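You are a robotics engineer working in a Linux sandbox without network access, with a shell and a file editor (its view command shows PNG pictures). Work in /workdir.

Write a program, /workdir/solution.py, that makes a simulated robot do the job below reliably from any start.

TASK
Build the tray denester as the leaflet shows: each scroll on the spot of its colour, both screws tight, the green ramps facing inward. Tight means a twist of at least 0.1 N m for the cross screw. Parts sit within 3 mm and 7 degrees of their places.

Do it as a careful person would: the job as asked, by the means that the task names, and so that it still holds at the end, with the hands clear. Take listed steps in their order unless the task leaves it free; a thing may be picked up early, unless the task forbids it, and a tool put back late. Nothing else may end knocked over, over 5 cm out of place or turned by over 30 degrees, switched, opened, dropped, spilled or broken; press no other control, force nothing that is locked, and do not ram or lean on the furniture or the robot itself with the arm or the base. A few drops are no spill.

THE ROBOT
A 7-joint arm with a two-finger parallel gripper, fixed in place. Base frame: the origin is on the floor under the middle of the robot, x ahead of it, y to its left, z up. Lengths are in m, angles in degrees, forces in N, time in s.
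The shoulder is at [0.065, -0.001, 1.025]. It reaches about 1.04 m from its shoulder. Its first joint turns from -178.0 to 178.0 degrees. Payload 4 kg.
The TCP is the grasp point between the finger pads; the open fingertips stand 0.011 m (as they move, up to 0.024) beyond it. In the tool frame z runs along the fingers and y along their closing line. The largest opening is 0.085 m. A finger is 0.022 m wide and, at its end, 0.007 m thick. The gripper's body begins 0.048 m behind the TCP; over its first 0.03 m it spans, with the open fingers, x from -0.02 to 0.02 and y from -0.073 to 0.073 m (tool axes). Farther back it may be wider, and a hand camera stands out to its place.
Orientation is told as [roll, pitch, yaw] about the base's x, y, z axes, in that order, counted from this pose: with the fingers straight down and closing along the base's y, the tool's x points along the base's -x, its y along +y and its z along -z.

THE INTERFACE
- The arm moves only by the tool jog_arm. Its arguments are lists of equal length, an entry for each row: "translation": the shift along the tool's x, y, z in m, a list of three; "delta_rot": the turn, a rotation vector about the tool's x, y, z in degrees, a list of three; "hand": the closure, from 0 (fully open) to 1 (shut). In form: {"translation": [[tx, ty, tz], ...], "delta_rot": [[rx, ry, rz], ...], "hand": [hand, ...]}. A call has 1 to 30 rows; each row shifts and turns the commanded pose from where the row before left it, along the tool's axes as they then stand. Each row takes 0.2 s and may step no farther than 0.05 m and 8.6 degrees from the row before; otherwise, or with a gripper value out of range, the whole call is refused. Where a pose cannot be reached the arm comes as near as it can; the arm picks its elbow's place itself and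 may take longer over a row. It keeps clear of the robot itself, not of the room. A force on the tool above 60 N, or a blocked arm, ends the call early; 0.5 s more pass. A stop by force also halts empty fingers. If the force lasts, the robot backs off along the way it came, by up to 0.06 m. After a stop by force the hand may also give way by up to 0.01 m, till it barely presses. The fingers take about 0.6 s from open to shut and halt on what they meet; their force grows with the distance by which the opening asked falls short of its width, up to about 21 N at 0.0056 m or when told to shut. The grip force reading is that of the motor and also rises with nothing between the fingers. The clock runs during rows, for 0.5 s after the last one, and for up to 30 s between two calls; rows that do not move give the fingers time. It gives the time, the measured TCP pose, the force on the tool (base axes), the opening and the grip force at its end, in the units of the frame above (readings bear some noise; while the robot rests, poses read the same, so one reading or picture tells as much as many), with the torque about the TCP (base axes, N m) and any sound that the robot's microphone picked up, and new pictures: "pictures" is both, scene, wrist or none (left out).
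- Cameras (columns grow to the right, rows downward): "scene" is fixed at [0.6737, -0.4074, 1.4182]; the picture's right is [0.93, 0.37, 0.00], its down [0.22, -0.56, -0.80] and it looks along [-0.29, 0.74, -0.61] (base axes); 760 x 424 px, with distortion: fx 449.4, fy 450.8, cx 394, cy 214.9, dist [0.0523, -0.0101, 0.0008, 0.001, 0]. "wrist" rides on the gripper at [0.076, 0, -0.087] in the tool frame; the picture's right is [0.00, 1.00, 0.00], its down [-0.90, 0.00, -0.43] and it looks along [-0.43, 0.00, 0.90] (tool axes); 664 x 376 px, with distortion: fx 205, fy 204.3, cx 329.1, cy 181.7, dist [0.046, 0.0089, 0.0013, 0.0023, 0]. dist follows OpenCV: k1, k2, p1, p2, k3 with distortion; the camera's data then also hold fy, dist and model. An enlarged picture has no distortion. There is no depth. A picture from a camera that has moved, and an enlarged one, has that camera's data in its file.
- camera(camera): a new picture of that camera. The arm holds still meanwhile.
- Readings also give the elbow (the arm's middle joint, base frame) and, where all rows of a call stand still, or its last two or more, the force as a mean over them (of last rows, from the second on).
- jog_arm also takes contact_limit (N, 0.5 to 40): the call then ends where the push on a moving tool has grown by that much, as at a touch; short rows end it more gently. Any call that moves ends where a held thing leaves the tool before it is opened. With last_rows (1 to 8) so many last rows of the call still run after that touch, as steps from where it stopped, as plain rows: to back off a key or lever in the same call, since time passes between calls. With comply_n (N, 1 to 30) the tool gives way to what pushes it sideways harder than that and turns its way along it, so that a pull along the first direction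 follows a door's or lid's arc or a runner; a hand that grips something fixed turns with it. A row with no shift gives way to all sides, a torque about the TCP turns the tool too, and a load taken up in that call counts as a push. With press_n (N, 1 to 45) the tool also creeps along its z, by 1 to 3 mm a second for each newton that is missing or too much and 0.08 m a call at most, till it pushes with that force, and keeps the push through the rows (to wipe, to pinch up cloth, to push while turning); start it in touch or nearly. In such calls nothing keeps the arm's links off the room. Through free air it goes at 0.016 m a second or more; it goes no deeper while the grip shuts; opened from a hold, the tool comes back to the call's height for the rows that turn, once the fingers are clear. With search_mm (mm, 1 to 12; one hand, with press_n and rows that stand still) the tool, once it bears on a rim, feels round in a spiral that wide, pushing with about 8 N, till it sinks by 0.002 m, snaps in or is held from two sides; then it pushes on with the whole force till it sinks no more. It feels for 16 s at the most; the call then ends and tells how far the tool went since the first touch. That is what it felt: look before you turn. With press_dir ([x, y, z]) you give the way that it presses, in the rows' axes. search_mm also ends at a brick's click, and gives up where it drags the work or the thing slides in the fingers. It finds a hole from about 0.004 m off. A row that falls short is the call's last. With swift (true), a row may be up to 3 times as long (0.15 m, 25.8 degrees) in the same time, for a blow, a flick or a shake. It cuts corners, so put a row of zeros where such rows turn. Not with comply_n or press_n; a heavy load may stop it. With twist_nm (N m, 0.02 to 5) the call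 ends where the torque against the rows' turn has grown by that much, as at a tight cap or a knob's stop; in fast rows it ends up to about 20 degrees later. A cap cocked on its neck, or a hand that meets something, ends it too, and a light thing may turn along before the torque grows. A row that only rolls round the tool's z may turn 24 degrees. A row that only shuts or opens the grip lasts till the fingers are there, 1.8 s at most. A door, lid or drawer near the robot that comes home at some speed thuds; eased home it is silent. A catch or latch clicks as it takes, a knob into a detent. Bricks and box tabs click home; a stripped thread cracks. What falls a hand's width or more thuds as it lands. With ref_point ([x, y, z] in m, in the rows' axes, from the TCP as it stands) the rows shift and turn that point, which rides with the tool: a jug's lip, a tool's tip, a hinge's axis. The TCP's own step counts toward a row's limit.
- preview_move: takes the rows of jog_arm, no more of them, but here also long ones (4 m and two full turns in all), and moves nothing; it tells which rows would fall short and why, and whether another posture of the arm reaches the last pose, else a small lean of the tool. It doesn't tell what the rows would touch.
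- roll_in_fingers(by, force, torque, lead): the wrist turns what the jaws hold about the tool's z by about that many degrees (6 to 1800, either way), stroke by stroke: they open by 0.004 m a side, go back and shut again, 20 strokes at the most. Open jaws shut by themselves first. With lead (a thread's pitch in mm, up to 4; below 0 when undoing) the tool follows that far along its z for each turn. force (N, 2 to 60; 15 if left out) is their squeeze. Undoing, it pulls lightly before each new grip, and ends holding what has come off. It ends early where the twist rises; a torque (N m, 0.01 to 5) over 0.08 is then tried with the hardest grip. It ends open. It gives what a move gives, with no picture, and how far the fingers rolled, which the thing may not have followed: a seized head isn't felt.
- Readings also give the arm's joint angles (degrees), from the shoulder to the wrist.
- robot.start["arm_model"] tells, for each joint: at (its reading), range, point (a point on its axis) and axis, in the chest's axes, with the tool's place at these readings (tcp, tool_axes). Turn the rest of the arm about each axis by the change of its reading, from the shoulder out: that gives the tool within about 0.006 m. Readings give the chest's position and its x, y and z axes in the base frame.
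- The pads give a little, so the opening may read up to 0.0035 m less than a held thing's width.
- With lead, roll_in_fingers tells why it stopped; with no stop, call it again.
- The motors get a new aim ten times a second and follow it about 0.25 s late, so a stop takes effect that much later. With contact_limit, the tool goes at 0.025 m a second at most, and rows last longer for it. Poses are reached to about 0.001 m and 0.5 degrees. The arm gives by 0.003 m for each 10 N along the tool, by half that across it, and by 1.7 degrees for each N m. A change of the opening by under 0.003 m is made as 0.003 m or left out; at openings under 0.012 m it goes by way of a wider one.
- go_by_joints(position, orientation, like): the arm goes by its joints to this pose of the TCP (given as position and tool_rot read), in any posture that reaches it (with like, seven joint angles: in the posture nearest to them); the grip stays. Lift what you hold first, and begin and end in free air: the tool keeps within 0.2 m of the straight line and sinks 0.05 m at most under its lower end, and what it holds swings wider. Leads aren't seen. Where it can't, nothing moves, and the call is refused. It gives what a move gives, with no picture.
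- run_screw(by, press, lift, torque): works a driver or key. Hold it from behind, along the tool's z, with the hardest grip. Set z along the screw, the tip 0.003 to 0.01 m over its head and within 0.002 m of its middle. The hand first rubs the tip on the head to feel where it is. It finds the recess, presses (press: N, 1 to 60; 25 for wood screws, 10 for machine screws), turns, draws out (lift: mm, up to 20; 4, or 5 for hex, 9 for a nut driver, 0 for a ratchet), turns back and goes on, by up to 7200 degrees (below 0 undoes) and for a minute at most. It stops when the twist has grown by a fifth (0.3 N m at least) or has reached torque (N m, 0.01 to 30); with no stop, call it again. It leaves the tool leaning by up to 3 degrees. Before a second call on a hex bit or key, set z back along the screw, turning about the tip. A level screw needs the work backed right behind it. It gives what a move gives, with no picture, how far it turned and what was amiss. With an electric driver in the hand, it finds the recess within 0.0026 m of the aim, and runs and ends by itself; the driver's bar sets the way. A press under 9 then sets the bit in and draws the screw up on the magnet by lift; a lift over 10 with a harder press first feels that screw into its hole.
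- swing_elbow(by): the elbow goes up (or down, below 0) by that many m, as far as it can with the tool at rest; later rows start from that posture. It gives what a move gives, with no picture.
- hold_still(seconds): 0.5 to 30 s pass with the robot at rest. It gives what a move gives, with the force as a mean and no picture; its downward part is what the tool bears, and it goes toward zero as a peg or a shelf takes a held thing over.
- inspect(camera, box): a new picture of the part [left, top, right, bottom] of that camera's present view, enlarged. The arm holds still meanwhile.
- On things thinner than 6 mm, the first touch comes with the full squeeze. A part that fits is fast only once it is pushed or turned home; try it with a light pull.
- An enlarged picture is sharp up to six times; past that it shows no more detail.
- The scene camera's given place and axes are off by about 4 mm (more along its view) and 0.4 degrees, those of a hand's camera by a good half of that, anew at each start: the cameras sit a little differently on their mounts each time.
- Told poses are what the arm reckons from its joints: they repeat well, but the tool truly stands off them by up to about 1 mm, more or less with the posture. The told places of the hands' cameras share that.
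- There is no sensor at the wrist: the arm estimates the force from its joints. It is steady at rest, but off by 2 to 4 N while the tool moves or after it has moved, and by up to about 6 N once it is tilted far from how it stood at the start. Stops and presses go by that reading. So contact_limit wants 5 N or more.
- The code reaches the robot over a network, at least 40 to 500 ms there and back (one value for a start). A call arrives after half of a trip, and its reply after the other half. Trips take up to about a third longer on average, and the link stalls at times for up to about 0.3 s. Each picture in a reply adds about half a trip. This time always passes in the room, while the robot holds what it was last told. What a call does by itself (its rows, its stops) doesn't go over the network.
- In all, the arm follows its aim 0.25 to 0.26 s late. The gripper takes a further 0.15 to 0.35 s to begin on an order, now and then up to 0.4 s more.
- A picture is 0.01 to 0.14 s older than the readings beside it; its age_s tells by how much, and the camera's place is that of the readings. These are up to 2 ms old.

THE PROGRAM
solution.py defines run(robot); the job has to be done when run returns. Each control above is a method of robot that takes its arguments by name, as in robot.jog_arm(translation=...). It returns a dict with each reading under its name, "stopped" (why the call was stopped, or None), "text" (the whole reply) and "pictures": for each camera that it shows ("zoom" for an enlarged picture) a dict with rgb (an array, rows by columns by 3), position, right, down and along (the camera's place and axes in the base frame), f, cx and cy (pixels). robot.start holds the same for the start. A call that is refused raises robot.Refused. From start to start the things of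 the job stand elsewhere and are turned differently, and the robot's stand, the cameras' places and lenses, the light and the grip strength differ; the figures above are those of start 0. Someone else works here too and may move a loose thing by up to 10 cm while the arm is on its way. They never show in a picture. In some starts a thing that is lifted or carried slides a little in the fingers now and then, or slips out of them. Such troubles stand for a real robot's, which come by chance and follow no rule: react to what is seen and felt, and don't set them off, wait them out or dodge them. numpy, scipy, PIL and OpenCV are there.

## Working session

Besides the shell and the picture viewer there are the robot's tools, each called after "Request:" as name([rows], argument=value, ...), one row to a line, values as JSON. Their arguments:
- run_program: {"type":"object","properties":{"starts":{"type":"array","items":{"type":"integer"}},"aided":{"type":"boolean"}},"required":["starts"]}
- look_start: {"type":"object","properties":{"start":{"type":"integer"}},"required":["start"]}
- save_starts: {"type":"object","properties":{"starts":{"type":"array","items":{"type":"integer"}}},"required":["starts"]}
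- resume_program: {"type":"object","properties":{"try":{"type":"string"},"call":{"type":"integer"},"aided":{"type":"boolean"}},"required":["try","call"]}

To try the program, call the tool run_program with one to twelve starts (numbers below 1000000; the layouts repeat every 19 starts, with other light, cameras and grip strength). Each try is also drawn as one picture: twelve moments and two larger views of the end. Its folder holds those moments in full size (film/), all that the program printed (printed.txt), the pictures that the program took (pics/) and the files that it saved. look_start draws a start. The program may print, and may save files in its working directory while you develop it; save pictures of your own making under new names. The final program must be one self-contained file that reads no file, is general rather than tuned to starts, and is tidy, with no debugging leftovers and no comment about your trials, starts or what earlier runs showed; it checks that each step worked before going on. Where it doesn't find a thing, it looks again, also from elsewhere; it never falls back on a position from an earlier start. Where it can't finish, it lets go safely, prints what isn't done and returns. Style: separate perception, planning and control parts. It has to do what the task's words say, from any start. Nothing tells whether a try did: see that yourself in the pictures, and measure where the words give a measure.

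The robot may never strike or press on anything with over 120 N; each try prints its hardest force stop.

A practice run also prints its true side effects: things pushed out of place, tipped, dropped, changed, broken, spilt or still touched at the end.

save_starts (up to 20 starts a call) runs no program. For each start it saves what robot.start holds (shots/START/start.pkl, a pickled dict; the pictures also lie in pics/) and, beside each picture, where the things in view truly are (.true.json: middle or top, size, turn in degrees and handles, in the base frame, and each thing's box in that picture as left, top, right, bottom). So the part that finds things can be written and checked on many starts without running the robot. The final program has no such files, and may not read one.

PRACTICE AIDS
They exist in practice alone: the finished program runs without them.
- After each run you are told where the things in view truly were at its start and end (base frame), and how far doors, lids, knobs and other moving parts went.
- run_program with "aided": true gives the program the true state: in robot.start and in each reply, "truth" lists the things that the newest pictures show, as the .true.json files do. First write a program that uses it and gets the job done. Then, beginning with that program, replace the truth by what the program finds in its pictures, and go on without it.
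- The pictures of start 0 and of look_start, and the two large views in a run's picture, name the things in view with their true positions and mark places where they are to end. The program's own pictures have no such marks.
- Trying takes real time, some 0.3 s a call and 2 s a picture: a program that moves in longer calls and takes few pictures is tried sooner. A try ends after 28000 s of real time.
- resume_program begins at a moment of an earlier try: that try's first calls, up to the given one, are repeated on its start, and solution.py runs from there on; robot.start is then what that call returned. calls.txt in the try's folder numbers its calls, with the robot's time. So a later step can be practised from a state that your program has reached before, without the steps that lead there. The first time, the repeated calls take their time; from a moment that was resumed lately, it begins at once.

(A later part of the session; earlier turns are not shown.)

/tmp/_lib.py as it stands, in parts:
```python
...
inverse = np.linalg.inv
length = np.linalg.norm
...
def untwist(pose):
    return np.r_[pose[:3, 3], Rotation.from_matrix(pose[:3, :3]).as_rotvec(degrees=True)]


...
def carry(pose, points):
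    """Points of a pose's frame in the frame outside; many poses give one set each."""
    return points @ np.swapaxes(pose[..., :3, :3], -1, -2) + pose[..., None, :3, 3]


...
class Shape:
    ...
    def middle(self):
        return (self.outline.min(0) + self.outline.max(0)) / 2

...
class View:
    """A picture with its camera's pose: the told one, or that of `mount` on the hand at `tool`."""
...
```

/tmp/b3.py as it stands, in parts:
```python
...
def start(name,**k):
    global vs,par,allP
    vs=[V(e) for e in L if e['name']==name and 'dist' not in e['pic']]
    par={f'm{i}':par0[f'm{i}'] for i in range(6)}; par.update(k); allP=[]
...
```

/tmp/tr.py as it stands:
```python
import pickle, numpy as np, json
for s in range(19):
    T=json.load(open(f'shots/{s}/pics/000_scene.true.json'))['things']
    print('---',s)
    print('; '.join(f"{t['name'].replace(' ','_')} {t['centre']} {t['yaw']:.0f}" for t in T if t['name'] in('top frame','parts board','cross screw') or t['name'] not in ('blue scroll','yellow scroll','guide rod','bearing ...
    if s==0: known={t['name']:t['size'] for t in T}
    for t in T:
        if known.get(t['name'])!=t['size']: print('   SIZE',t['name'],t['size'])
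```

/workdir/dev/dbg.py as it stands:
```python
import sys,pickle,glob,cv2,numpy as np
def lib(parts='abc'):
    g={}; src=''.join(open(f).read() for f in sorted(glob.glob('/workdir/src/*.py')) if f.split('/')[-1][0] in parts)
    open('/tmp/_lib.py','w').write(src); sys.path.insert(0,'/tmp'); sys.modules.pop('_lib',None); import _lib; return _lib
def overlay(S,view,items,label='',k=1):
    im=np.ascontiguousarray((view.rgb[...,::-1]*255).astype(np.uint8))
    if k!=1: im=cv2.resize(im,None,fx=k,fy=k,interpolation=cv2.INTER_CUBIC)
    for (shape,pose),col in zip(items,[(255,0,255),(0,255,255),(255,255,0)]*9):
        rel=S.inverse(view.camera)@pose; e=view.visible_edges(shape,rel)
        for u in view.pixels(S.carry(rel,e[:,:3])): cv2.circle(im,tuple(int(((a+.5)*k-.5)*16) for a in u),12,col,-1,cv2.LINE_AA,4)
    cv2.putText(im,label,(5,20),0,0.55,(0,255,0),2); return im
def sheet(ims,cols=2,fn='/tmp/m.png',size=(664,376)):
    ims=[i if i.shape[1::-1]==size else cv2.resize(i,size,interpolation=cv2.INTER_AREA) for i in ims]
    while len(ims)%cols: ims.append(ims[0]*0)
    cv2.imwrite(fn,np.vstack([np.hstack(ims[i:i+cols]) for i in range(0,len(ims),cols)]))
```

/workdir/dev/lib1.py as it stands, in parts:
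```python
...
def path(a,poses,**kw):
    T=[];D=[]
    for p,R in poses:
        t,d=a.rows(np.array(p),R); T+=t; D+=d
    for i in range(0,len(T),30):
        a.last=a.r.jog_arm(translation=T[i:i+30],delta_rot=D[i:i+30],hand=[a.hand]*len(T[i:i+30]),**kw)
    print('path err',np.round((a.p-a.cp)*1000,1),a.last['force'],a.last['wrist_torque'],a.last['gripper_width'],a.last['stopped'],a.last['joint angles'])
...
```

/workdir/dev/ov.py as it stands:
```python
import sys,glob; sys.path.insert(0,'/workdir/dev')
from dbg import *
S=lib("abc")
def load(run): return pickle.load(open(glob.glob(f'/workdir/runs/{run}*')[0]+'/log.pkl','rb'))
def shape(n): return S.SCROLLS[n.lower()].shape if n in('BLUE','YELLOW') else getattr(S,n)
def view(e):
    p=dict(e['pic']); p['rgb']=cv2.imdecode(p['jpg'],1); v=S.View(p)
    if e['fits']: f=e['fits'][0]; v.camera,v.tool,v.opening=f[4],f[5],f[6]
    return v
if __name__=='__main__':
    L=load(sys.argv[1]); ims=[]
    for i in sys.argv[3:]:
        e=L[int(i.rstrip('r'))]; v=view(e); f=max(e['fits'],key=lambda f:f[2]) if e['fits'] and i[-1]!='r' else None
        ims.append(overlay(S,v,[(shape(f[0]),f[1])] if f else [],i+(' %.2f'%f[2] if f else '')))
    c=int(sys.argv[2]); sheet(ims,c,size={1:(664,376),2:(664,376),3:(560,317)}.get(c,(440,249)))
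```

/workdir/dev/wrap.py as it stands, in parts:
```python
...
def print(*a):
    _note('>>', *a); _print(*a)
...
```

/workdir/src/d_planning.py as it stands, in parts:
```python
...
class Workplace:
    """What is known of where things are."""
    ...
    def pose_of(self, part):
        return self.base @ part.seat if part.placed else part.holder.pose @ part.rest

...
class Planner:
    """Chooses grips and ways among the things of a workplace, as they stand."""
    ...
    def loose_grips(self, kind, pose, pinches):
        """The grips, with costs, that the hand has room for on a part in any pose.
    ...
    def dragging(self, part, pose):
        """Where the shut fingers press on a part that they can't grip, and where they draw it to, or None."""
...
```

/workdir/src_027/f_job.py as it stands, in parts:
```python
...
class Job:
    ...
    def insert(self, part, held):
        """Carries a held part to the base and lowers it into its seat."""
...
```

View /tmp/m.png

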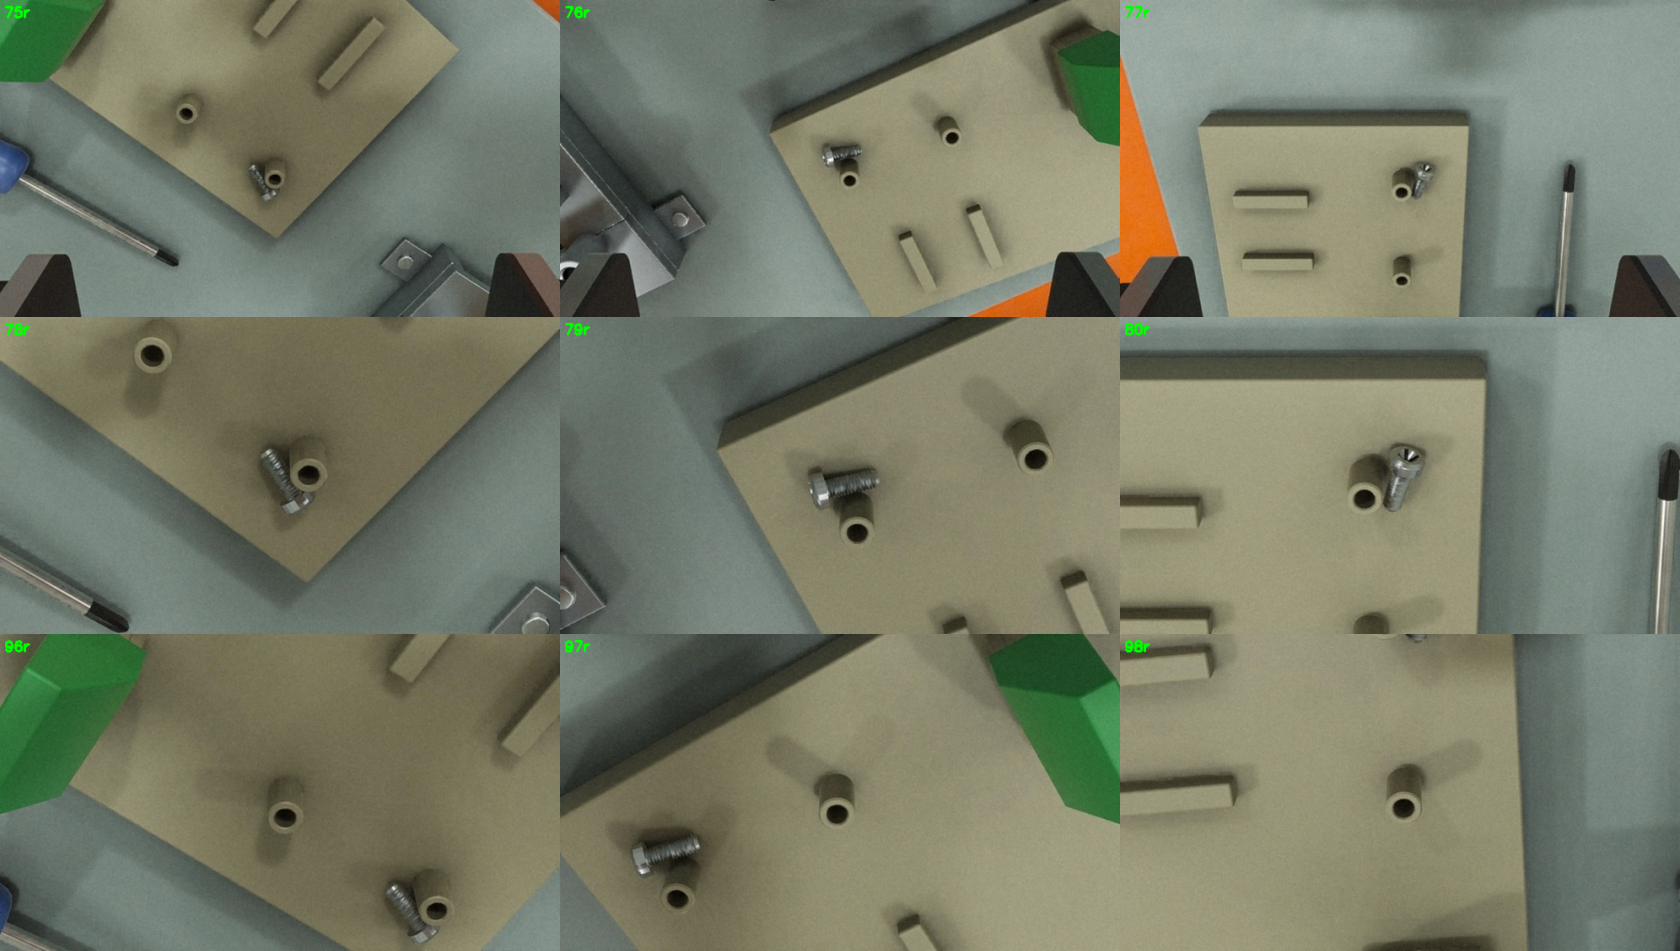

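```bash
cd /workdir; cat > dev/replay.py <<'EOF'
import sys,glob,time,pickle,cv2,numpy as np; sys.path.insert(0,'/workdir/dev')
from dbg import lib,overlay,sheet
S=lib('abcd')
from _lib import *
_L={}
def load(run):
    if run not in _L: _L.clear(); _L[run]=pickle.load(open(f'/workdir/runs/{run}/log.pkl','rb'))
    return _L[run]
def case(run,i):
    """i: index of the first of three pictures"""
    L=load(run); r=L[i+2]['rec']; views=[]
    for e,(cam,tool,op) in zip(L[i:i+3],r['views']):
        p=dict(e['pic']); p['rgb']=cv2.imdecode(p['jpg'],1); v=View(p); v.camera,v.tool,v.opening=cam,tool,op; views.append(v)
    w=Workplace(); w.base,w.leaflet,hp,ps=r['state']
    for h,p in zip(w.holders,hp): h.pose=p
    for p,(rest,placed,near) in zip(w.parts+[w.driver],ps): p.rest,p.placed,p.last_near=rest,placed,near
    part=[p for p in w.parts+[w.driver] if p.kind.name==r['kind'] and p.last_near is not None][0]
    key=r['kind'].split()[-1]; T={}
    for e in L[i:i+3]:
        for t in e['truth'] or []:
            if key in t['name'] and (key!='scroll' or r['kind'] in t['name']): T[tuple(t['centre'])]=t
    known=[carry(w.pose_of(p),p.kind.whole.middle[None])[0] for p in w.parts if p.kind is part.kind and p is not part and (p.placed or p.at_rest)]
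    T=[t for c,t in T.items() if all(length(1000*np.array(c)-k)>12 for k in known)]
    return views,w,part,r,T
def cases(run):
    return [i-2 for i,e in enumerate(load(run)) if 'rec' in e]
def runs(): return sorted(p.split('/')[-1] for p in glob.glob('/workdir/runs/03[0-9]_*'))
def show(run,i,poses,fn='/tmp/m.png'):
    views,w,part,r,T=case(run,i)
    return [overlay(S,v,[(part.kind.astray.likenesses[-1],p) for p in poses],f'{run[-2:]} {i+k}') for k,v in enumerate(views)]
if __name__=='__main__':
    import collections
    for run in runs():
        c=collections.Counter()
        for i in cases(run):
            r=load(run)[i+2]['rec']; c[r['kind'].split()[-1]]+=1
        print(run,dict(c))
EOF
python dev/replay.py; python dev/tr.py bar 030_start32; python dev/tr.py rod 030_start20; python -c "
import pickle;L=pickle.load(open('/workdir/runs/030_start36/log.pkl','rb'));print([t for t in L[78]['truth']])"
```

```text
030_start20 {'scroll': 2, 'driver': 8, 'rod': 38}
030_start21 {'scroll': 10, 'screw': 117}
030_start26 {'scroll': 2, 'driver': 4, 'guide': 2, 'frame': 4}
030_start28 {'scroll': 6, 'bar': 6, 'guide': 18}
030_start30 {'scroll': 14, 'guide': 22}
030_start32 {'bar': 38}
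030_start33 {'scroll': 4, 'guide': 12}
030_start35 {'scroll': 7}
030_start36 {'scroll': 6, 'screw': 30}
030_start37 {'scroll': 2, 'bar': 2, 'screw': 92}
##### 030_start32
== PART 4 bearing bar call 95
    DROP [20,62,70] | !!let go for practice. | p38r135 0.44 [461,335,772] z0.17 off36 | p41r42 0.36 [429,304,791] z0.03 off77 | p44r135 0.61 [650,510,768] z0.1 off246 | p47r42 0.56 [632,526,782] z-0.37 off244 | PLAN none [-15,218,14,112,-8,3] | !!the fingers can't get at it. | p52r135 0.55 [645,511,761] z-0.35 off242 | p55r42 0.57 [644,512,775] z0.15 off244 | PLAN none [3,208,5,-5,-116,-135] | !!the fingers can't get at it. | p60r135 0.58 [647,509,761] z-0.36 off243 | p63r42 0.59 [640,521,760] z0.39 off245 | PLAN none [-7,212,-11,1,98,148] | !!the fingers can't get at it. | p68r135 0.61 [652,507,757] z0.4 off245 | p71r42 0.56 [645,514,778] z-0.36 off245 | PLAN none [2,219,10,111,-2,-2] | !!the fingers can't get at it. | p76r135 0.60 [619,538,767] z-0.38 off242 | p79r42 0.64 [645,512,773] z0.1 off244 | PLAN none [4,208,3,-3,115,126] | !!the fingers can't get at it. | p84r135 0.56 [633,527,761] z-0.38 off244 | p87r42 0.66 [648,512,776] z-0.39 off247 | PLAN none [6,220,8,113,-2,-1] | !!the fingers can't get at it. | p92r135 0.61 [645,516,756] z0.41 off245 | p95r42 0.63 [645,513,779] z-0.37 off246 | p98r42 0.43 [594,398,770] z-0.17 off143 | p101r135 0.00 [940,787,777] z-0.29 off646 | p104r135 0.52 [565,595,773] z0.25 off262 | p107r42 0.55 [590,567,779] z0.1 off250 | PLAN none [-74,209,9,1,119,131] | !!the fingers can't get at it. | p112r135 0.66 [655,506,753] z-0.39 off247 | p115r42 0.61 [638,522,770] z0.11 off245 | PLAN none [-8,211,0,1,118,132] | !!the fingers can't get at it. | p1
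##### 030_start20
== PART 13 guide rod call 585
    DROP [-416,-96,82] | !!let go for practice. | p125r135 0.55 [681,372,758] z0.08 off151 | p128r48 0.35 [679,368,763] z-0.01 off149 | p131r48 0.38 [679,370,760] z0.07 off150 | p134r135 0.47 [598,465,758] z-0.07 off77 | p137r48 0.42 [588,456,760] z-0.02 off67 | p140r135 0.52 [518,542,757] z-0.0 off127 | p143r48 0.48 [515,539,754] z-0.15 off127 | p146r135 0.42 [718,379,764] z0.01 off179 | p149r48 0.37 [683,391,760] z0.01 off145 | p152r135 0.46 [459,460,762] z-0.03 off112 | p155r48 0.33 [448,468,764] z0.31 off123 | p158r48 0.36 [437,429,739] z0.01 off140 | p161r135 0.39 [643,173,756] z0.21 off112 | p164r48 0.33 [661,173,766] z0.04 off94 | p167r135 0.43 [452,390,759] z-0.0 off125 | p170r48 0.41 [424,399,739] z0.0 off155 | p173r48 0.44 [424,380,740] z-0.02 off160 | PLAN none [-476,-208,-5,-74,-77,-63] | drag | p178r135 0.43 [450,482,771] z0.19 off123 | p181r48 0.33 [445,488,759] z-0.04 off135 | p184r48 0.51 [517,542,767] z-0.42 off123 | p187r135 0.44 [537,682,752] z0.04 off256 | p190r48 0.53 [504,714,742] z-0.05 off293 | p193r48 0.34 [476,714,745] z-0.06 off299 | p196r135 0.51 [501,712,746] z-0.06 off292 | p199r48 0.40 [495,720,746] z-0.07 off300 | p202r135 0.49 [598,468,759] z-0.1 off78 | p205r48 0.41 [588,453,759] z0.0 off67 | p208r135 0.45 [423,526,758] z-0.15 off171 | p211r48 0.38 [437,507,741] z-0.0 off156 | p214r48 0.33 [399,530,791] z0.59 off185 | p217r135 0.46 [591,418,761] z-0.01 off66 | p220r48 0.59 [553,432,829] z0.99 off15 | in | in | in | in | in | in | in | !!it doesn'
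[{'name': 'blue scroll', 'centre': [0.418, 0.348, 0.794], 'size': [0.036, 0.036, 0.048], 'yaw': -45.0, 'tilt': 0, 'foot_top_z': [0.77, 0.818]}, {'name': 'blue scroll', 'centre': [0.565, 0.381, 0.794], 'size': [0.036, 0.036, 0.048], 'yaw': -44.0, 'tilt': 0, 'foot_top_z': [0.77, 0.818]}, {'name': 'yellow scroll', 'centre': [0.475, 0.291, 0.794], 'size': [0.036, 0.036, 0.048], 'yaw': -45.0, 'tilt': 0, 'foot_top_z': [0.77, 0.818]}, {'name': 'yellow scroll', 'centre': [0.509, 0.437, 0.794], 'size': [0.036, 0.036, 0.048], 'yaw': -47.0, 'tilt': 0, 'foot_top_z': [0.77, 0.818]}, {'name': 'guide rod', 'centre': [0.132, 0.619, 0.813], 'size': [0.012, 0.012, 0.141], 'yaw': -44.0, 'tilt': 0, 'foot_top_z': [0.743, 0.884]}, {'name': 'guide rod', 'centre': [0.179, 0.574, 0.813], 'size': [0.012, 0.012, 0.141], 'yaw': -44.0, 'tilt': 0, 'foot_top_z': [0.743, 0.884]}, {'name': 'guide rod', 'centre': [0.227, 0.528, 0.813], 'size': [0.012, 0.012, 0.141], 'yaw': -44.0, 'tilt': 0, 'foot_top_z': [0.743, 0.884]}, {'name': 'guide rod', 'centre': [0.275, 0.483, 0.813], 'size': [0.012, 0.012, 0.141], 'yaw': -44.0, 'tilt': 0, 'foot_top_z': [0.743, 0.884]}, {'name': 'bearing bar', 'centre': [0.537, 0.409, 0.81], 'size': [0.106, 0.022, 0.01], 'yaw': -45.0, 'tilt': 0, 'foot_top_z': [0.805, 0.815]}, {'name': 'end guide', 'centre': [0.674, 0.051, 0.795], 'size': [0.024, 0.04, 0.066], 'yaw': -49.0, 'tilt': 0, 'foot_top_z': [0.762, 0.828]}, {'name': 'bearing bar', 'centre': [0.447, 0.319, 0.81], 'size': [0.106, 0.022, 0.01], 'yaw': -45.0, 'tilt': 0, 'foot_top_z': [0.805, 0.815]}, {'name': 'end guide', 'centre': [0.719, -0.002, 0.795], 'size': [0.024, 0.04, 0.066], 'yaw': -49.0, 'tilt': 0, 'foot_top_z': [0.762, 0.828]}, {'name': 'top frame', 'centre': [0.397, 0.665, 0.757], 'size': [0.188, 0.132, 0.01], 'yaw':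 -15.0, 'tilt': 0, 'foot_top_z': [0.752, 0.762]}, {'name': 'cross screw', 'centre': [0.537, 0.409, 0.812], 'size': [0.011, 0.011, 0.02], 'yaw': -179.0, 'tilt': 0, 'foot_top_z': [0.802, 0.822]}, {'name': 'cross screw', 'centre': [0.6, 0.152, 0.764], 'size': [0.011, 0.011, 0.02], 'yaw': -10.0, 'tilt': 79, 'foot_top_z': [0.756, 0.772]}, {'name': 'parts board', 'centre': [0.631, 0.047, 0.758], 'size': [0.26, 0.14, 0.037], 'yaw': -49.0, 'tilt': 0, 'foot_top_z': [0.74, 0.777]}]
```

```bash
cd /workdir; python dev/ov.py 030_start32 3 38r 39r 40r 41r 42r 43r
```

```text
(no output)
```

View /tmp/m.png

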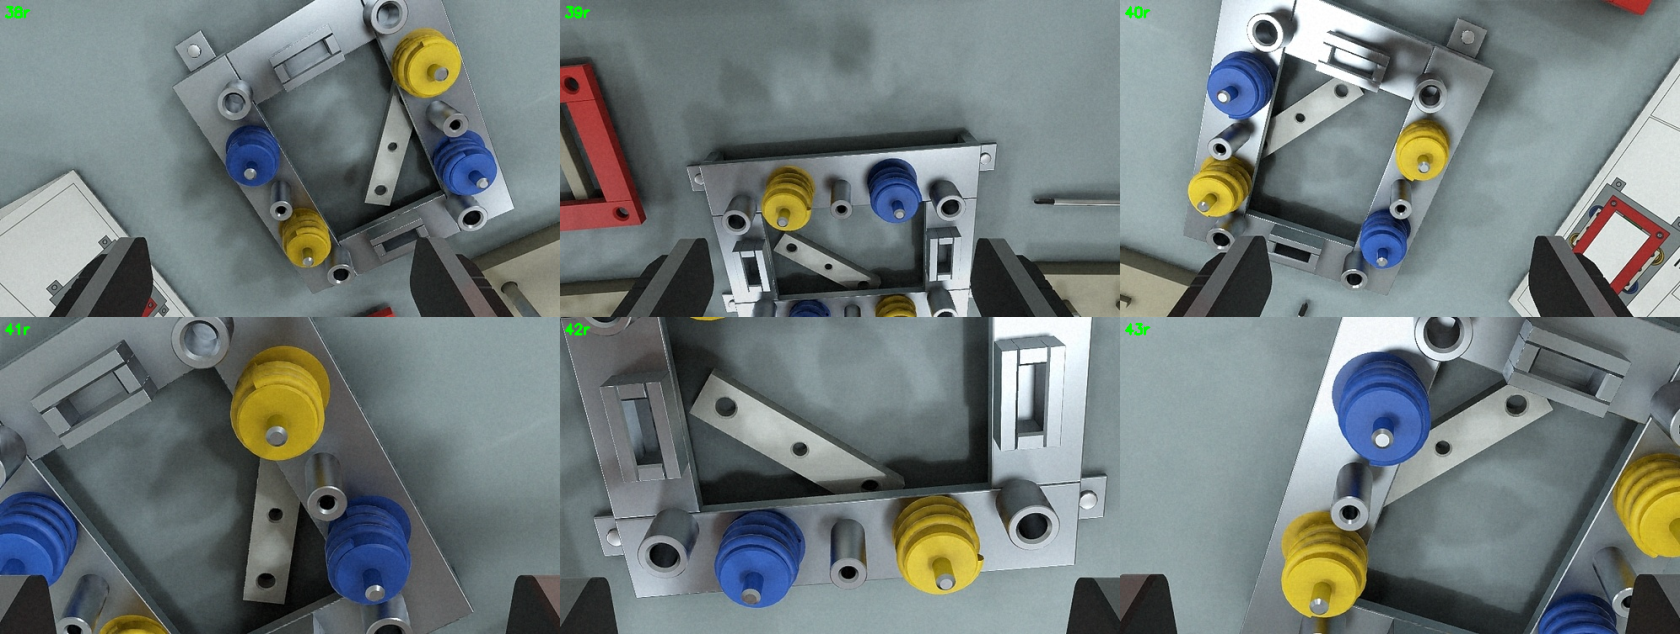

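```bash
cd /workdir; python dev/tr.py guide 030_start28 030_start30 030_start33 | cut -c1-900; python dev/tr.py driver 030_start20; grep -n "doesn't get there" -B7 runs/030_start33/log.txt | head -40 | cut -c1-220
```

```text
##### 030_start28
== PART 8 end guide call 505
    DROP [86,-18,63] | !!let go for practice. | p118r140 0.83 [454,332,761] z0.02 off1 | p121r36 0.80 [454,333,759] z0.02 off1 | PLAN none [26,-10,-11,-77,-54,55] | drag | p126r140 0.79 [455,332,762] z0.01 off2 | p129r36 0.77 [456,333,760] z0.01 off1 | PLAN none [27,-9,-11,-77,-54,55] | drag | p134r140 0.79 [458,331,760] z0.03 off1 | p137r36 0.79 [458,331,760] z0.01 off1 | PLAN none [30,-8,-11,-77,-54,55] | drag | p142r140 0.80 [457,332,761] z-0.0 off2 | p145r36 0.79 [458,332,760] z0.01 off1 | PLAN none [29,-8,-11,-77,-54,54] | drag | p150r140 0.80 [457,332,759] z0.02 off1 | p153r36 0.80 [457,332,759] z0.01 off1 | PLAN none [29,-7,-11,-78,-54,56] | drag | p158r140 0.78 [456,336,760] z0.01 off1 | p161r36 0.76 [456,336,761] z0.01 off1 | PLAN none [25,-6,-10,-77,-54,54] | drag | p166r140 0.79 [457,334,762] z0.02 off2 | p169r36 0.78 [457,334,759] z0.02 off1 | PLAN none [27,-7,-12,-77,-54,56]
##### 030_start30
== PART 9 end guide call 604
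    DROP [226,-30,54] | !!let go for practice. | p129r140 0.76 [721,292,760] z-0.02 off1 | p132r36 0.79 [721,292,760] z0.01 off0 | PLAN none [210,29,-10,-89,5,-5] | !!the fingers can't get at it. | p137r140 0.76 [720,291,761] z-0.03 off1 | p140r36 0.78 [721,292,760] z-0.02 off1 | PLAN none [210,28,-9,-91,5,-3] | !!the fingers can't get at it. | p145r140 0.78 [721,291,760] z-0.02 off1 | p148r36 0.78 [720,292,759] z-0.02 off1 | PLAN none [209,28,-10,-91,6,-3] | !!the fingers can't get at it. | p153r140 0.76 [721,292,761] z-0.01 off1 | p156r36 0.77 [720,292,760] z-0.01 off1 | p159r140 -0.15 [1049,429,865] z0.99 off370 | p162r140 0.00 [802,615,844] z-0.24 off343 | p165r140 0.26 [736,266,805] z-0.62 off55 | p168r140 -0.03 [575,349,799] z0.94 off149 | p171r140 -0.15 [556,200,828] z-0.07 off201 | p174r140 -0.10 [646,291,850] z0.45 off117 | PLAN none [210,28,-10,-91,5,-3] | !!the fingers can't g
##### 030_start33
== PART 8 end guide call 376
    DROP [136,-41,57] | !!let go for practice. | p80r140 0.84 [594,310,752] z0.04 off0 | p83r36 0.91 [594,310,751] z-0.01 off1 | PLAN home w40/54 lean36 [178,29,-19,-121,-8,-120] | in | in
== PART 9 end guide call 440
    DROP [293,-79,54] | !!let go for practice. | p95r140 0.60 [534,279,759] z0.05 off6 | p98r36 0.58 [536,278,760] z0.04 off4 | PLAN lay w24/38 lean0 [203,-60,-12,-88,-10,19] | !!the fingers didn't close on  | p103r140 0.59 [535,278,758] z0.11 off4 | p106r36 0.67 [537,278,763] z0.13 off4 | PLAN lay w24/39 lean0 [190,-61,-11,-16,-116,-133] | set | p111r140 0.86 [62,566,780] z0.01 off1 | p114r36 0.86 [62,566,778] z0.01 off2 | PLAN home w24/37 lean54 [-320,-142,8,82,-43,-44] | in | !!the arm doesn't get there. | p122r140 0.94 [661,61,795] z1.0 off1 | p125r36 0.95 [661,61,795] z1.0 off1 | !!the arm doesn't get there. | in | !!the arm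 doesn't get there. | p135r140 0.94 [612,110,795] z1.0 off1 | p138r36 0.96 [612,110,795] z1.0 off1 | !!the arm doesn't get there. | in | !!the end guide gave too much 
##### 030_start20
== PART 15 driver call 208
    !!it has slipped from the fing | p62r140 0.81 [703,-219,750] z0.05 off5 | p65r62 0.79 [703,-220,751] z0.04 off5 | !!it can't go back to its hold | !!it can't go back to its hold | p79r140 0.81 [658,131,791] z0.45 off5 | p82r62 0.81 [658,131,791] z0.44 off4 | PLAN driver home w32/45 lean21 [20,-1,-24,-1,-64,-2] | !!the fingers didn't close on  | p87r140 0.82 [658,131,792] z0.45 off4 | p90r62 0.82 [658,131,791] z0.45 off4 | PLAN driver home w32/45 lean21 [20,-1,-25,-1,-63,-2] | set | p95r140 0.82 [729,-274,751] z0.07 off4 | p98r62 0.80 [729,-274,750] z0.05 off5
584-549 t1704  open_to<pick [547.5, 97.8, 983.2] [0.0, 0.0, -168.8] w52.7 F [1.0, -1.6, 1.4] j [28, 81, 165, -72, -168]   
585-550 t1708  go<travel [630.5, 73.2, 952.3] [-0.1, 0.0, 150.8] w52.7 F [1.5, 0.2, 1.2] j [111, 66, 97, -115, -175]   
586-551 t1709 swing_elbow lift_elbow<travel<_t [630.5, 73.0, 952.6] [-0.2, 0.0, 150.7] w52.7 F [1.5, 0.2, 1.3] j [111, 66, 97, -115, -175]   
587-   fit look_at GUIDE pic 119 sup 0.87 d [0.3, 0.1, -0.1, -0.0, 0.1, 0.1] at [661.1, 61.5, 761.6]
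588-553 t1710  go<move [631.2, 72.1, 948.6] [-0.1, 0.0, 150.2] w52.7 F [0.0, 0.4, 1.0] j [114, 67, 94, -117, -175]   
589-554 t1711  go<move [631.1, 72.4, 946.6] [-0.2, 0.0, 150.2] w52.7 F [1.1, 0.3, 1.7] j [114, 67, 94, -117, -175]   
590-555 t1712  go<move [630.4, 73.3, 943.1] [-0.1, 0.0, 150.2] w52.7 F [3.3, -0.9, 2.0] j [114, 67, 94, -116, -175]   
591:>> The end guide: the arm doesn't get there.
--
625-589 t1838  go<travel [502.7, 306.2, 849.4] [0.0, 0.0, 169.1] w40.1 F [-0.4, -0.7, -0.4] j [102, 84, 99, -102, -175]   
626-590 t1838 swing_elbow lift_elbow<travel<_t [502.8, 306.2, 849.7] [0.0, 0.0, 169.0] w40.1 F [-0.5, -0.7, 0.0] j [102, 84, 99, -102, -175]   
627-   fit look_at_held WHOLE_GUIDE pic 129 sup 0.90 d [-0.8, 0.5, 0.2, -0.0, 0.0, 0.2] at [497.9, 307.3, 790.6]
628-   fit seat_offset BASE pic 129 sup 0.61 d [-0.9, -0.5, 0.0, -0.0, -0.0, -0.0] at [419.8, 435.1, 770.1]
629-592 t1840  go<move [503.0, 307.1, 849.4] [0.0, 0.0, 169.0] w40.1 F [-0.3, -0.5, -0.1] j [108, 84, 94, -108, -175]   
630-593 t1841  go<move [503.0, 307.3, 849.4] [0.0, 0.0, 169.0] w40.1 F [-0.3, -0.5, -0.1] j [108, 84, 94, -108, -175]   
631-594 t1842  go<move [502.9, 307.3, 849.4] [0.0, 0.0, 169.0] w40.1 F [-0.3, -0.5, -0.1] j [108, 84, 94, -108, -175]   
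632:>> The end guide: the arm doesn't get there.
--
646-608 t1871  open_to<pick [546.6, 97.2, 982.8] [0.0, 0.0, -168.6] w52.7 F [0.8, -0.5, 0.7] j [26, 81, 166, -72, -168]   
647-609 t1874  go<travel [593.0, 111.6, 952.9] [0.2, 0.0, 149.2] w52.7 F [-1.8, 0.4, -0.4] j [115, 74, 98, -117, -175]   
648-610 t1875 swing_elbow lift_elbow<travel<_t [593.1, 110.8, 953.2] [0.1, -0.1, 149.1] w52.7 F [-1.6, 0.6, -0.4] j [114, 74, 98, -117, -175]   
649-   fit look_at GUIDE pic 132 sup 0.92 d [-1.1, 2.1, -0.0, -0.0, -0.0, -0.5] at [611.6, 109.9, 761.6]
650-612 t1876  go<move [592.7, 110.9, 949.9] [0.1, -0.1, 149.1] w52.7 F [-1.3, 0.5, 1.5] j [114, 74, 98, -117, -175]   
651-613 t1877  go<move [592.1, 111.6, 945.8] [0.1, -0.1, 148.6] w52.7 F [0.4, -1.6, 1.0] j [114, 75, 98, -116, -175]   
652-614 t1878  go<move [592.0, 111.5, 942.6] [0.1, -0.1, 148.6] w52.7 F [0.7, -2.3, 1.5] j [115, 75, 97, -117, -175]   
653:>> The end guide: the arm doesn't get there.
--
687-648 t2008  go<travel [494.4, 314.2, 851.3] [-0.1, 0.1, 169.4] w40.1 F [-1.7, 1.1, 0.1] j [109, 85, 93, -110, -175]   
688-649 t2009 swing_elbow lift_elbow<travel<_t [494.4, 314.6, 852.3] [-0.1, 0.1, 169.5] w40.1 F [-1.0, -0.9, -0.4] j [108, 85, 94, -109, -175]   
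689-   fit look_at_held WHOLE_GUIDE pic 142 sup 0.92 d [-0.9, -0.3, 0.5, -0.0, 0.0, 0.1] at [488.6, 315.6, 793.5]
690-   fit seat_offset BASE pic 142 sup 0.58 d [0.2, 0.1, -0.0, -0.0, 0.0, -0.0] at [421.0, 434.7, 770.1]
691-651 t2010  go<move [494.4, 314.4, 852.1] [-0.1, 0.1, 169.4] w40.1 F [-1.0, -1.0, -0.3] j [108, 85, 94, -109, -175]   
692-652 t2011  go<move [494.4, 314.4, 852.1] [-0.1, 0.1, 169.4] w40.1 F [-1.0, -0.9, -0.3] j [108, 85, 94, -109, -175]   
693-653 t2012  go<move [494.4, 314.4, 852.1] [-0.1, 0.1, 169.4] w40.1 F [-1.0, -1.0, -0.3] j [108, 85, 94, -109, -175]   
694:>> The end guide: the arm doesn't get there.
```

```bash
cd /workdir; sed -n 560,586p runs/030_start33/log.txt | cut -c1-200; echo; grep -n "doesn't get there" -B9 runs/030_start30/log.txt | cut -c1-200 | head -24; echo; grep -n "can't go back" -B8 runs/030_start20/log.txt | cut -c1-200 | head -30; python -c "
import pickle;st=pickle.load(open('/workdir/shots/0/start.pkl','rb'));print(st['arm_model'])"
```

```text
525 t1624  go<travel [62.5, 540.4, 953.8] [-0.2, -0.1, -93.8] w85.3 F [-0.7, -0.5, -0.3] j [7, 74, -4, 70, 0]   
526 t1628  go<travel [116.7, 539.8, 953.5] [0.0, -0.2, 154.8] w85.3 F [-0.8, -0.1, -1.3] j [34, 74, -21, 73, -92]   
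528 t1634  go<travel [62.8, 625.0, 953.3] [0.0, -0.2, -90.0] w85.3 F [0.2, -0.3, -0.9] j [6, 49, -5, 82, 2]   
530 t1639  go<travel [7.9, 540.1, 953.4] [0.0, 0.0, 24.7] w85.3 F [1.2, 0.0, 0.7] j [-19, 72, 12, 71, 100]   
   REC end guide pic 114 r36 0.86 [62, 566, 778] ax[-0.98, 0.19, 0.01] off2 ; 0.86 [62, 567, 779] ax[-0.98, 0.18, 0.01] off1
   PLAN end guide home w24/37 lean54 base-rel [-320, -142, 8, 82, -43, -44]
532 t1665  open_to<retrieve [7.9, 540.1, 953.3] [-0.1, 0.0, 24.7] w37.7 F [1.3, -0.1, 0.8] j [-19, 72, 12, 71, 100]   
533 t1669  go<travel [57.2, 566.9, 829.8] [0.0, -54.1, -10.9] w37.7 F [2.0, -3.1, 2.6] j [-11, 51, 51, 98, 42]   
534 t1670  go<move [57.1, 567.1, 821.7] [0.0, -54.1, -10.9] w37.7 F [1.3, -3.1, 3.1] j [-11, 51, 51, 97, 42]   
535 t1674  feel<grasp [56.3, 567.1, 784.6] [0.0, -54.0, -10.9] w37.7 F [2.2, -3.1, 2.3] j [-10, 50, 51, 95, 40]   
536 t1675  open_to<close_on [56.1, 567.1, 784.6] [0.0, -54.0, -10.8] w24.1 F [2.2, -3.2, 2.4] j [-11, 50, 51, 95, 40]   
537 t1677  go<move [56.3, 567.1, 814.7] [0.0, -54.0, -10.9] w24.1 F [1.6, -1.3, -1.2] j [-11, 51, 51, 97, 41]   
538 t1684  go<travel [350.6, 296.6, 817.4] [38.8, -3.0, -73.8] w24.1 F [0.8, 0.2, 1.3] j [5, 139, 119, 33, -78]   
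539 t1690  go<travel [657.0, 58.1, 825.8] [-0.1, 35.4, -132.9] w24.1 F [2.1, -2.2, 0.6] j [-24, 98, 144, -20, -91]   
   fit look_at_held WHOLE_GUIDE pic 117 sup 0.93 d [-1.9, -0.3, -0.5, -0.0, 0.4, -0.0] at [660.1, 61.3, 786.3]
541 t1692  go<move [659.1, 59.3, 815.3] [-0.2, 35.5, -133.0] w24.1 F [1.8, -0.3, 1.8] j [-24, 98, 144, -19, -90]   
542 t1693  go<move [659.0, 58.2, 818.5] [-0.1, 35.0, -133.0] w24.1 F [2.3, -0.9, -0.2] j [-23, 97, 144, -20, -91]   
543 t1694  feel<lower_into [659.0, 58.8, 803.1] [-0.3, 35.0, -133.1] w24.1 F [2.1, -0.8, 3.0] j [-24, 98, 143, -18, -89]   
544 t1696  open_to<release [659.1, 58.8, 803.3] [-0.2, 35.0, -133.0] w32.6 F [2.0, -0.7, 3.5] j [-24, 98, 143, -18, -89]   
545 t1698  go<move [658.5, 59.0, 858.5] [-0.2, 35.0, -133.0] w32.6 F [2.1, -2.0, -0.2] j [-20, 96, 145, -26, -94]   
546 t1699  open_to<find [658.7, 58.9, 858.6] [-0.2, 35.0, -133.0] w52.7 F [2.1, -2.0, -0.1] j [-20, 96, 145, -26, -94]   
547 t1703  go<travel [547.5, 97.8, 983.2] [0.0, 0.0, -168.8] w52.7 F [1.0, -1.5, 1.3] j [28, 81, 165, -72, -168]   
   fit sight BOARD pic 118 sup 0.99 d [-2.3, -0.1, -0.0, 0.0, -0.0, 0.8] at [570.2, 104.1, 740.1]
   fit sight BOARD pic 118 sup 0.11 d [-6.3, -12.1, -0.0, -0.0, -0.0, 5.2] at [581.7, -13.0, 740.1]
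549 t1704  open_to<pick [547.5, 97.8, 983.2] [0.0, 0.0, -168.8] w52.7 F [1.0, -1.6, 1.4] j [28, 81, 165, -72, -168]   
550 t1708  go<travel [630.5, 73.2, 952.3] [-0.1, 0.0, 150.8] w52.7 F [1.5, 0.2, 1.2] j [111, 66, 97, -115, -175]   
551 t1709 swing_elbow lift_elbow<travel<_t [630.5, 73.0, 952.6] [-0.2, 0.0, 150.7] w52.7 F [1.5, 0.2, 1.3] j [111, 66, 97, -115, -175]   

121-124 t387  go<travel [304.1, 399.3, 830.9] [1.4, -2.7, -143.0] w35.7 F [0.2, 0.2, -0.9] j [40, 97, -31, 55, 5]   
122-125 t392  go<travel [543.3, 473.8, 830.0] [-0.2, -0.2, 100.2] w35.7 F [1.5, -0.2, -0.4] j [60, 44, -54, 85, -103]   
123-126 t395 swing_elbow lift_elbow<travel<_t [544.1, 473.8, 830.5] [-0.2, -0.2, 100.2] w35.7 F [0.9, -0.5, -1.2] j [4, 42, -4, 74, -122]   
124-   fit look_at_held None pic 39 sup 0.45 d [-0.4, 0.7, 0.1, 0.0, -0.0, 0.0] at [544.0, 473.2, 798.2]
125-   fit look_at_held None pic 39 sup 0.57 d [-1.1, 0.6, 0.4, 0.7, -2.7, 0.0] at [543.9, 474.8, 798.0]
126-   fit seat_offset BASE pic 39 sup 0.96 d [-0.3, 0.1, 0.0, -0.0, -0.0, 0.0] at [526.8, 399.8, 770.2]
127-128 t397  go<move [544.4, 474.8, 828.8] [-0.3, -0.1, 100.1] w35.7 F [-3.1, -3.9, 12.7] j [5, 42, -4, 74, -122]   
128-129 t398  go<move [544.9, 475.7, 828.5] [-0.6, -0.1, 100.1] w35.3 F [-3.0, -4.3, 23.4] j [5, 42, -4, 74, -122]   
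129-130 t398  go<move [545.9, 476.3, 821.8] [-0.4, -0.5, 100.3] w35.3 F [-2.5, -2.0, 27.4] j [4, 42, -4, 73, -122]   
130:>> The yellow scroll: the arm doesn't get there.
--
163-164 t540  go<travel [313.5, 396.3, 824.9] [1.8, 1.4, -148.9] w35.7 F [-0.5, 0.2, -1.4] j [15, 100, -10, 43, -17]   
164-165 t544  go<travel [543.9, 473.3, 829.0] [-0.1, -0.1, 100.1] w35.7 F [-0.4, -1.7, -0.4] j [40, 43, -36, 79, -109]   
165-166 t546 swing_elbow lift_elbow<travel<_t [544.0, 473.2, 829.0] [-0.1, 0.0, 100.1] w35.7 F [-0.4, -1.7, -0.5] j [39, 43, -35, 79, -109]   
166-   fit look_at_held None pic 49 sup 0.44 d [-0.6, 0.2, -0.5, -0.0, 0.0, -0.0] at [544.2, 473.7, 797.0]
167-   fit look_at_held None pic 49 sup 0.50 d [2.9, 0.2, -5.5, -0.1, -20.1, -0.0] at [543.7, 476.4, 803.1]
168-   fit seat_offset BASE pic 49 sup 0.96 d [-0.4, 0.3, -0.0, 0.0, -0.0, 0.0] at [526.9, 400.0, 770.2]
169-168 t548  go<move [544.8, 474.1, 829.0] [-0.4, -0.3, 100.2] w35.7 F [-3.2, -3.6, 12.5] j [39, 44, -35, 79, -109]   
170-169 t548  go<move [545.1, 474.5, 829.0] [0.0, -0.2, 100.3] w35.7 F [-2.8, -3.6, 24.1] j [38, 43, -35, 79, -109]   
171-170 t549  go<move [544.9, 475.0, 821.0] [-0.4, -0.4, 100.2] w35.3 F [-0.5, 0.5, 28.5] j [38, 44, -35, 78, -109]   
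172:>> The yellow scroll: the arm doesn't get there.

429-   Tz 0.26
430-404 t1173  drive<<genexpr> [590.0, 60.2, 971.3] [0.0, -0.5, -169.1] w31.3 F [-0.8, -0.9, 6.3] j [7, 73, -4, 73, 7]   
431-405 t1175  go<move [590.0, 60.6, 982.6] [0.1, -0.5, -169.0] w31.3 F [-0.2, 0.1, -1.4] j [7, 72, -4, 75, 7]   
432-406 t1178  go<swing [655.8, 101.2, 980.5] [-0.1, 0.0, -90.0] w31.3 F [-1.4, 0.3, -0.6] j [-10, 52, 7, 83, 76]   
433-407 t1180  go<move [655.6, 101.3, 926.0] [0.0, 0.0, -90.1] w31.3 F [-0.6, -0.6, 0.4] j [-10, 59, 8, 74, 75]   
434-408 t1182  go<move [655.4, 121.6, 925.6] [0.0, 0.0, -90.1] w31.3 F [0.2, 0.6, -1.1] j [-10, 58, 8, 75, 73]   
435-409 t1188  swing_driver<use_driver [655.7, 182.1, 907.2] [0.2, 58.0, -89.7] w31.3 F [-1.3, 2.2, 0.1] j [-39, 69, -26, 61, 108]   
436-410 t1191  go<move [655.9, 182.8, 968.0] [0.3, 57.7, -89.6] w31.3 F [-1.1, 2.7, -0.6] j [-40, 67, -27, 65, 103]   
437:>> The driver: it can't go back to its holder as it is held.
438-   Tz -0.19
439-412 t1195  go<move [655.8, 182.9, 1008.2] [0.5, 57.6, -89.5] w31.3 F [0.6, 1.0, -0.7] j [-40, 65, -27, 69, 99]   
440:>> The driver: it can't go back to its holder as it is held.
{'at': [82.08, 21.25, -3.75, 86.76, 1.41, 72.01, 94.0], 'range': [[-175.0, 175.0], [-126.0, 126.0], [-175.0, 175.0], [2.0, 145.0], [-175.0, 175.0], [-117.0, 117.0], [-175.0, 175.0]], 'point': [[0.06, 0.0, -0.1284], [0.0653, -0.0007, 0.0], [0.0821, 0.0739, 0.1961], [0.0863, 0.1499, 0.3923], [0.0937, 0.3482, 0.3282], [0.1006, 0.4488, 0.2955], [0.1003, 0.4488, 0.128]], 'axis': [[0.0, 0.0, 1.0], [-0.9905, 0.1378, 0.0], [-0.05, -0.359, -0.932], [-0.9967, 0.0772, 0.0237], [-0.0661, -0.9489, 0.3084], [-0.9976, 0.0696, 0.0003], [0.0003, -0.0004, 1.0]], 'slides': [False, False, False, False, False, False, False], 'tcp': [0.1003, 0.4489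, -0.014], 'tool_axes': [[-1.0, -0.0002, 0.0003], [-0.0002, 1.0, 0.0004], [-0.0003, 0.0004, -1.0]]}
```

```bash
cd /workdir; cat > /tmp/t1.py <<'EOF'
import sys; sys.path.insert(0,'/workdir/dev')
from replay import *
ims=[]
for run,i in (('030_start30',132),('030_start28',121)):
    views,w,part,r,T=case(run,i); pose=r['found'][0][1]; pl=Planner(w,part)
    B=inverse(w.base)
    print(run,'leaflet',np.round(untwist(B@w.leaflet)),[np.round(untwist(B@h.pose))[[0,1,5]] for h in w.holders], T)
    g=pl.loose_grips(part.kind,pose,part.kind.astray.pinches); print(len(g),sorted(round(c) for c,_ in g)[:5])
    print(pl.dragging(part,pose))
    ims+=show(run,i,[pose])
sheet(ims,3,size=(560,317))
EOF
python /tmp/t1.py; grep -n "drag" runs/030_start28/log.txt | head -8 | cut -c1-250
```

```text
030_start30 leaflet [ 88. 158. -30.   0.  -0. -21.] [array([-313., -119.,   -7.]), array([318., -96.,  -3.]), array([-254.,  193., -149.]), array([361.,  19., 178.])] [{'name': 'guide rod', 'centre': [0.188, 0.636, 0.813], 'size': [0.012, 0.012, 0.141], 'yaw': -52.0, 'tilt': 0, 'foot_top_z': [0.743, 0.884]}, {'name': 'guide rod', 'centre': [0.229, 0.583, 0.813], 'size': [0.012, 0.012, 0.141], 'yaw': -52.0, 'tilt': 0, 'foot_top_z': [0.743, 0.884]}, {'name': 'guide rod', 'centre': [0.269, 0.531, 0.813], 'size': [0.012, 0.012, 0.141], 'yaw': -52.0, 'tilt': 0, 'foot_top_z': [0.743, 0.884]}, {'name': 'guide rod', 'centre': [0.31, 0.479, 0.813], 'size': [0.012, 0.012, 0.141], 'yaw': -52.0, 'tilt': 0, 'foot_top_z': [0.743, 0.884]}, {'name': 'end guide', 'centre': [0.721, 0.292, 0.76], 'size': [0.024, 0.04, 0.066], 'yaw': -51.0, 'tilt': 90, 'foot_top_z': [0.74, 0.78]}]
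110 [5, 6, 7, 7, 8]
None
030_start28 leaflet [ 48. 214. -30.   0.   0.  -3.] [array([-285., -111.,   -8.]), array([ 328., -127.,    2.]), array([-299.,  144.,  149.]), array([326., 117., 158.])] [{'name': 'guide rod', 'centre': [0.145, 0.551, 0.813], 'size': [0.012, 0.012, 0.141], 'yaw': -53.0, 'tilt': 0, 'foot_top_z': [0.743, 0.884]}, {'name': 'guide rod', 'centre': [0.184, 0.498, 0.813], 'size': [0.012, 0.012, 0.141], 'yaw': -53.0, 'tilt': 0, 'foot_top_z': [0.743, 0.884]}, {'name': 'guide rod', 'centre': [0.224, 0.445, 0.813], 'size': [0.012, 0.012, 0.141], 'yaw': -53.0, 'tilt': 0, 'foot_top_z': [0.743, 0.884]}, {'name': 'guide rod', 'centre': [0.263, 0.392, 0.813], 'size': [0.012, 0.012, 0.141], 'yaw': -53.0, 'tilt': 0, 'foot_top_z': [0.743, 0.884]}, {'name': 'end guide', 'centre': [0.454, 0.333, 0.76], 'size': [0.024, 0.04, 0.066], 'yaw': 26.0, 'tilt': 90, 'foot_top_z': [0.74, 0.78]}]
0 []
(array([[ 7.07106781e-01,  7.07106781e-01, -8.65956056e-17,
         4.55666210e+02],
       [ 7.07106781e-01, -7.07106781e-01, -8.65956056e-17,
         3.35799040e+02],
       [-1.22464680e-16,  0.00000000e+00, -1.00000000e+00,
         8.03419017e+02],
       [ 0.00000000e+00,  0.00000000e+00,  0.00000000e+00,
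         1.00000000e+00]]), array([[ 7.07106781e-01,  7.07106781e-01, -8.65956056e-17,
         4.81646972e+02],
       [ 7.07106781e-01, -7.07106781e-01, -8.65956056e-17,
         3.20799040e+02],
       [-1.22464680e-16,  0.00000000e+00, -1.00000000e+00,
         8.03419017e+02],
       [ 0.00000000e+00,  0.00000000e+00,  0.00000000e+00,
         1.00000000e+00]]))
569:540 t1800  open_to<drag [400.0, 356.4, 954.2] [-0.1, 0.1, -24.8] w0.0 F [-1.1, 0.4, 0.3] j [-31, 83, 18, 68, 94]   
571:542 t1808  feel<drag [456.6, 335.4, 804.0] [0.1, -0.3, -134.8] w0.0 F [0.3, -0.2, -0.1] j [-4, 89, 4, 47, 1] STOP stopped in row 12: the force on the tool changed by as much as was asked; the commanded pose now lies on the r  
572:543 t1812  drag<retrieve [482.2, 320.6, 803.9] [0.1, -0.2, -134.8] w0.0 F [-1.5, 0.2, 0.1] j [-4, 86, 4, 48, 4]   
592:563 t1922  open_to<drag [401.4, 357.2, 953.2] [0.2, 0.0, -24.8] w0.0 F [-1.0, -0.3, 0.6] j [-31, 83, 17, 67, 94]   
594:565 t1932  feel<drag [457.9, 335.8, 804.2] [-0.1, -0.1, 179.9] w0.0 F [-1.4, 1.2, -0.4] j [5, 89, -4, 47, -36] STOP stopped in row 12: the force on the tool changed by as much as was asked; the commanded pose now lies on the r  
595:566 t1935  drag<retrieve [484.3, 320.2, 804.1] [-0.1, -0.2, 179.9] w0.0 F [-0.6, 1.6, -0.5] j [4, 86, -4, 48, -33]   
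615:586 t2046  open_to<drag [404.3, 356.2, 953.8] [0.1, 0.0, -25.1] w0.0 F [-1.0, 0.4, 0.7] j [-31, 83, 17, 68, 94]   
617:588 t2053  feel<drag [456.7, 337.4, 804.1] [-0.1, 0.0, -90.0] w0.0 F [-1.3, 1.0, 0.9] j [-11, 88, 10, 47, 41] STOP stopped in row 12: the force on the tool changed by as much as was asked; the commanded pose now lies on the r  
```

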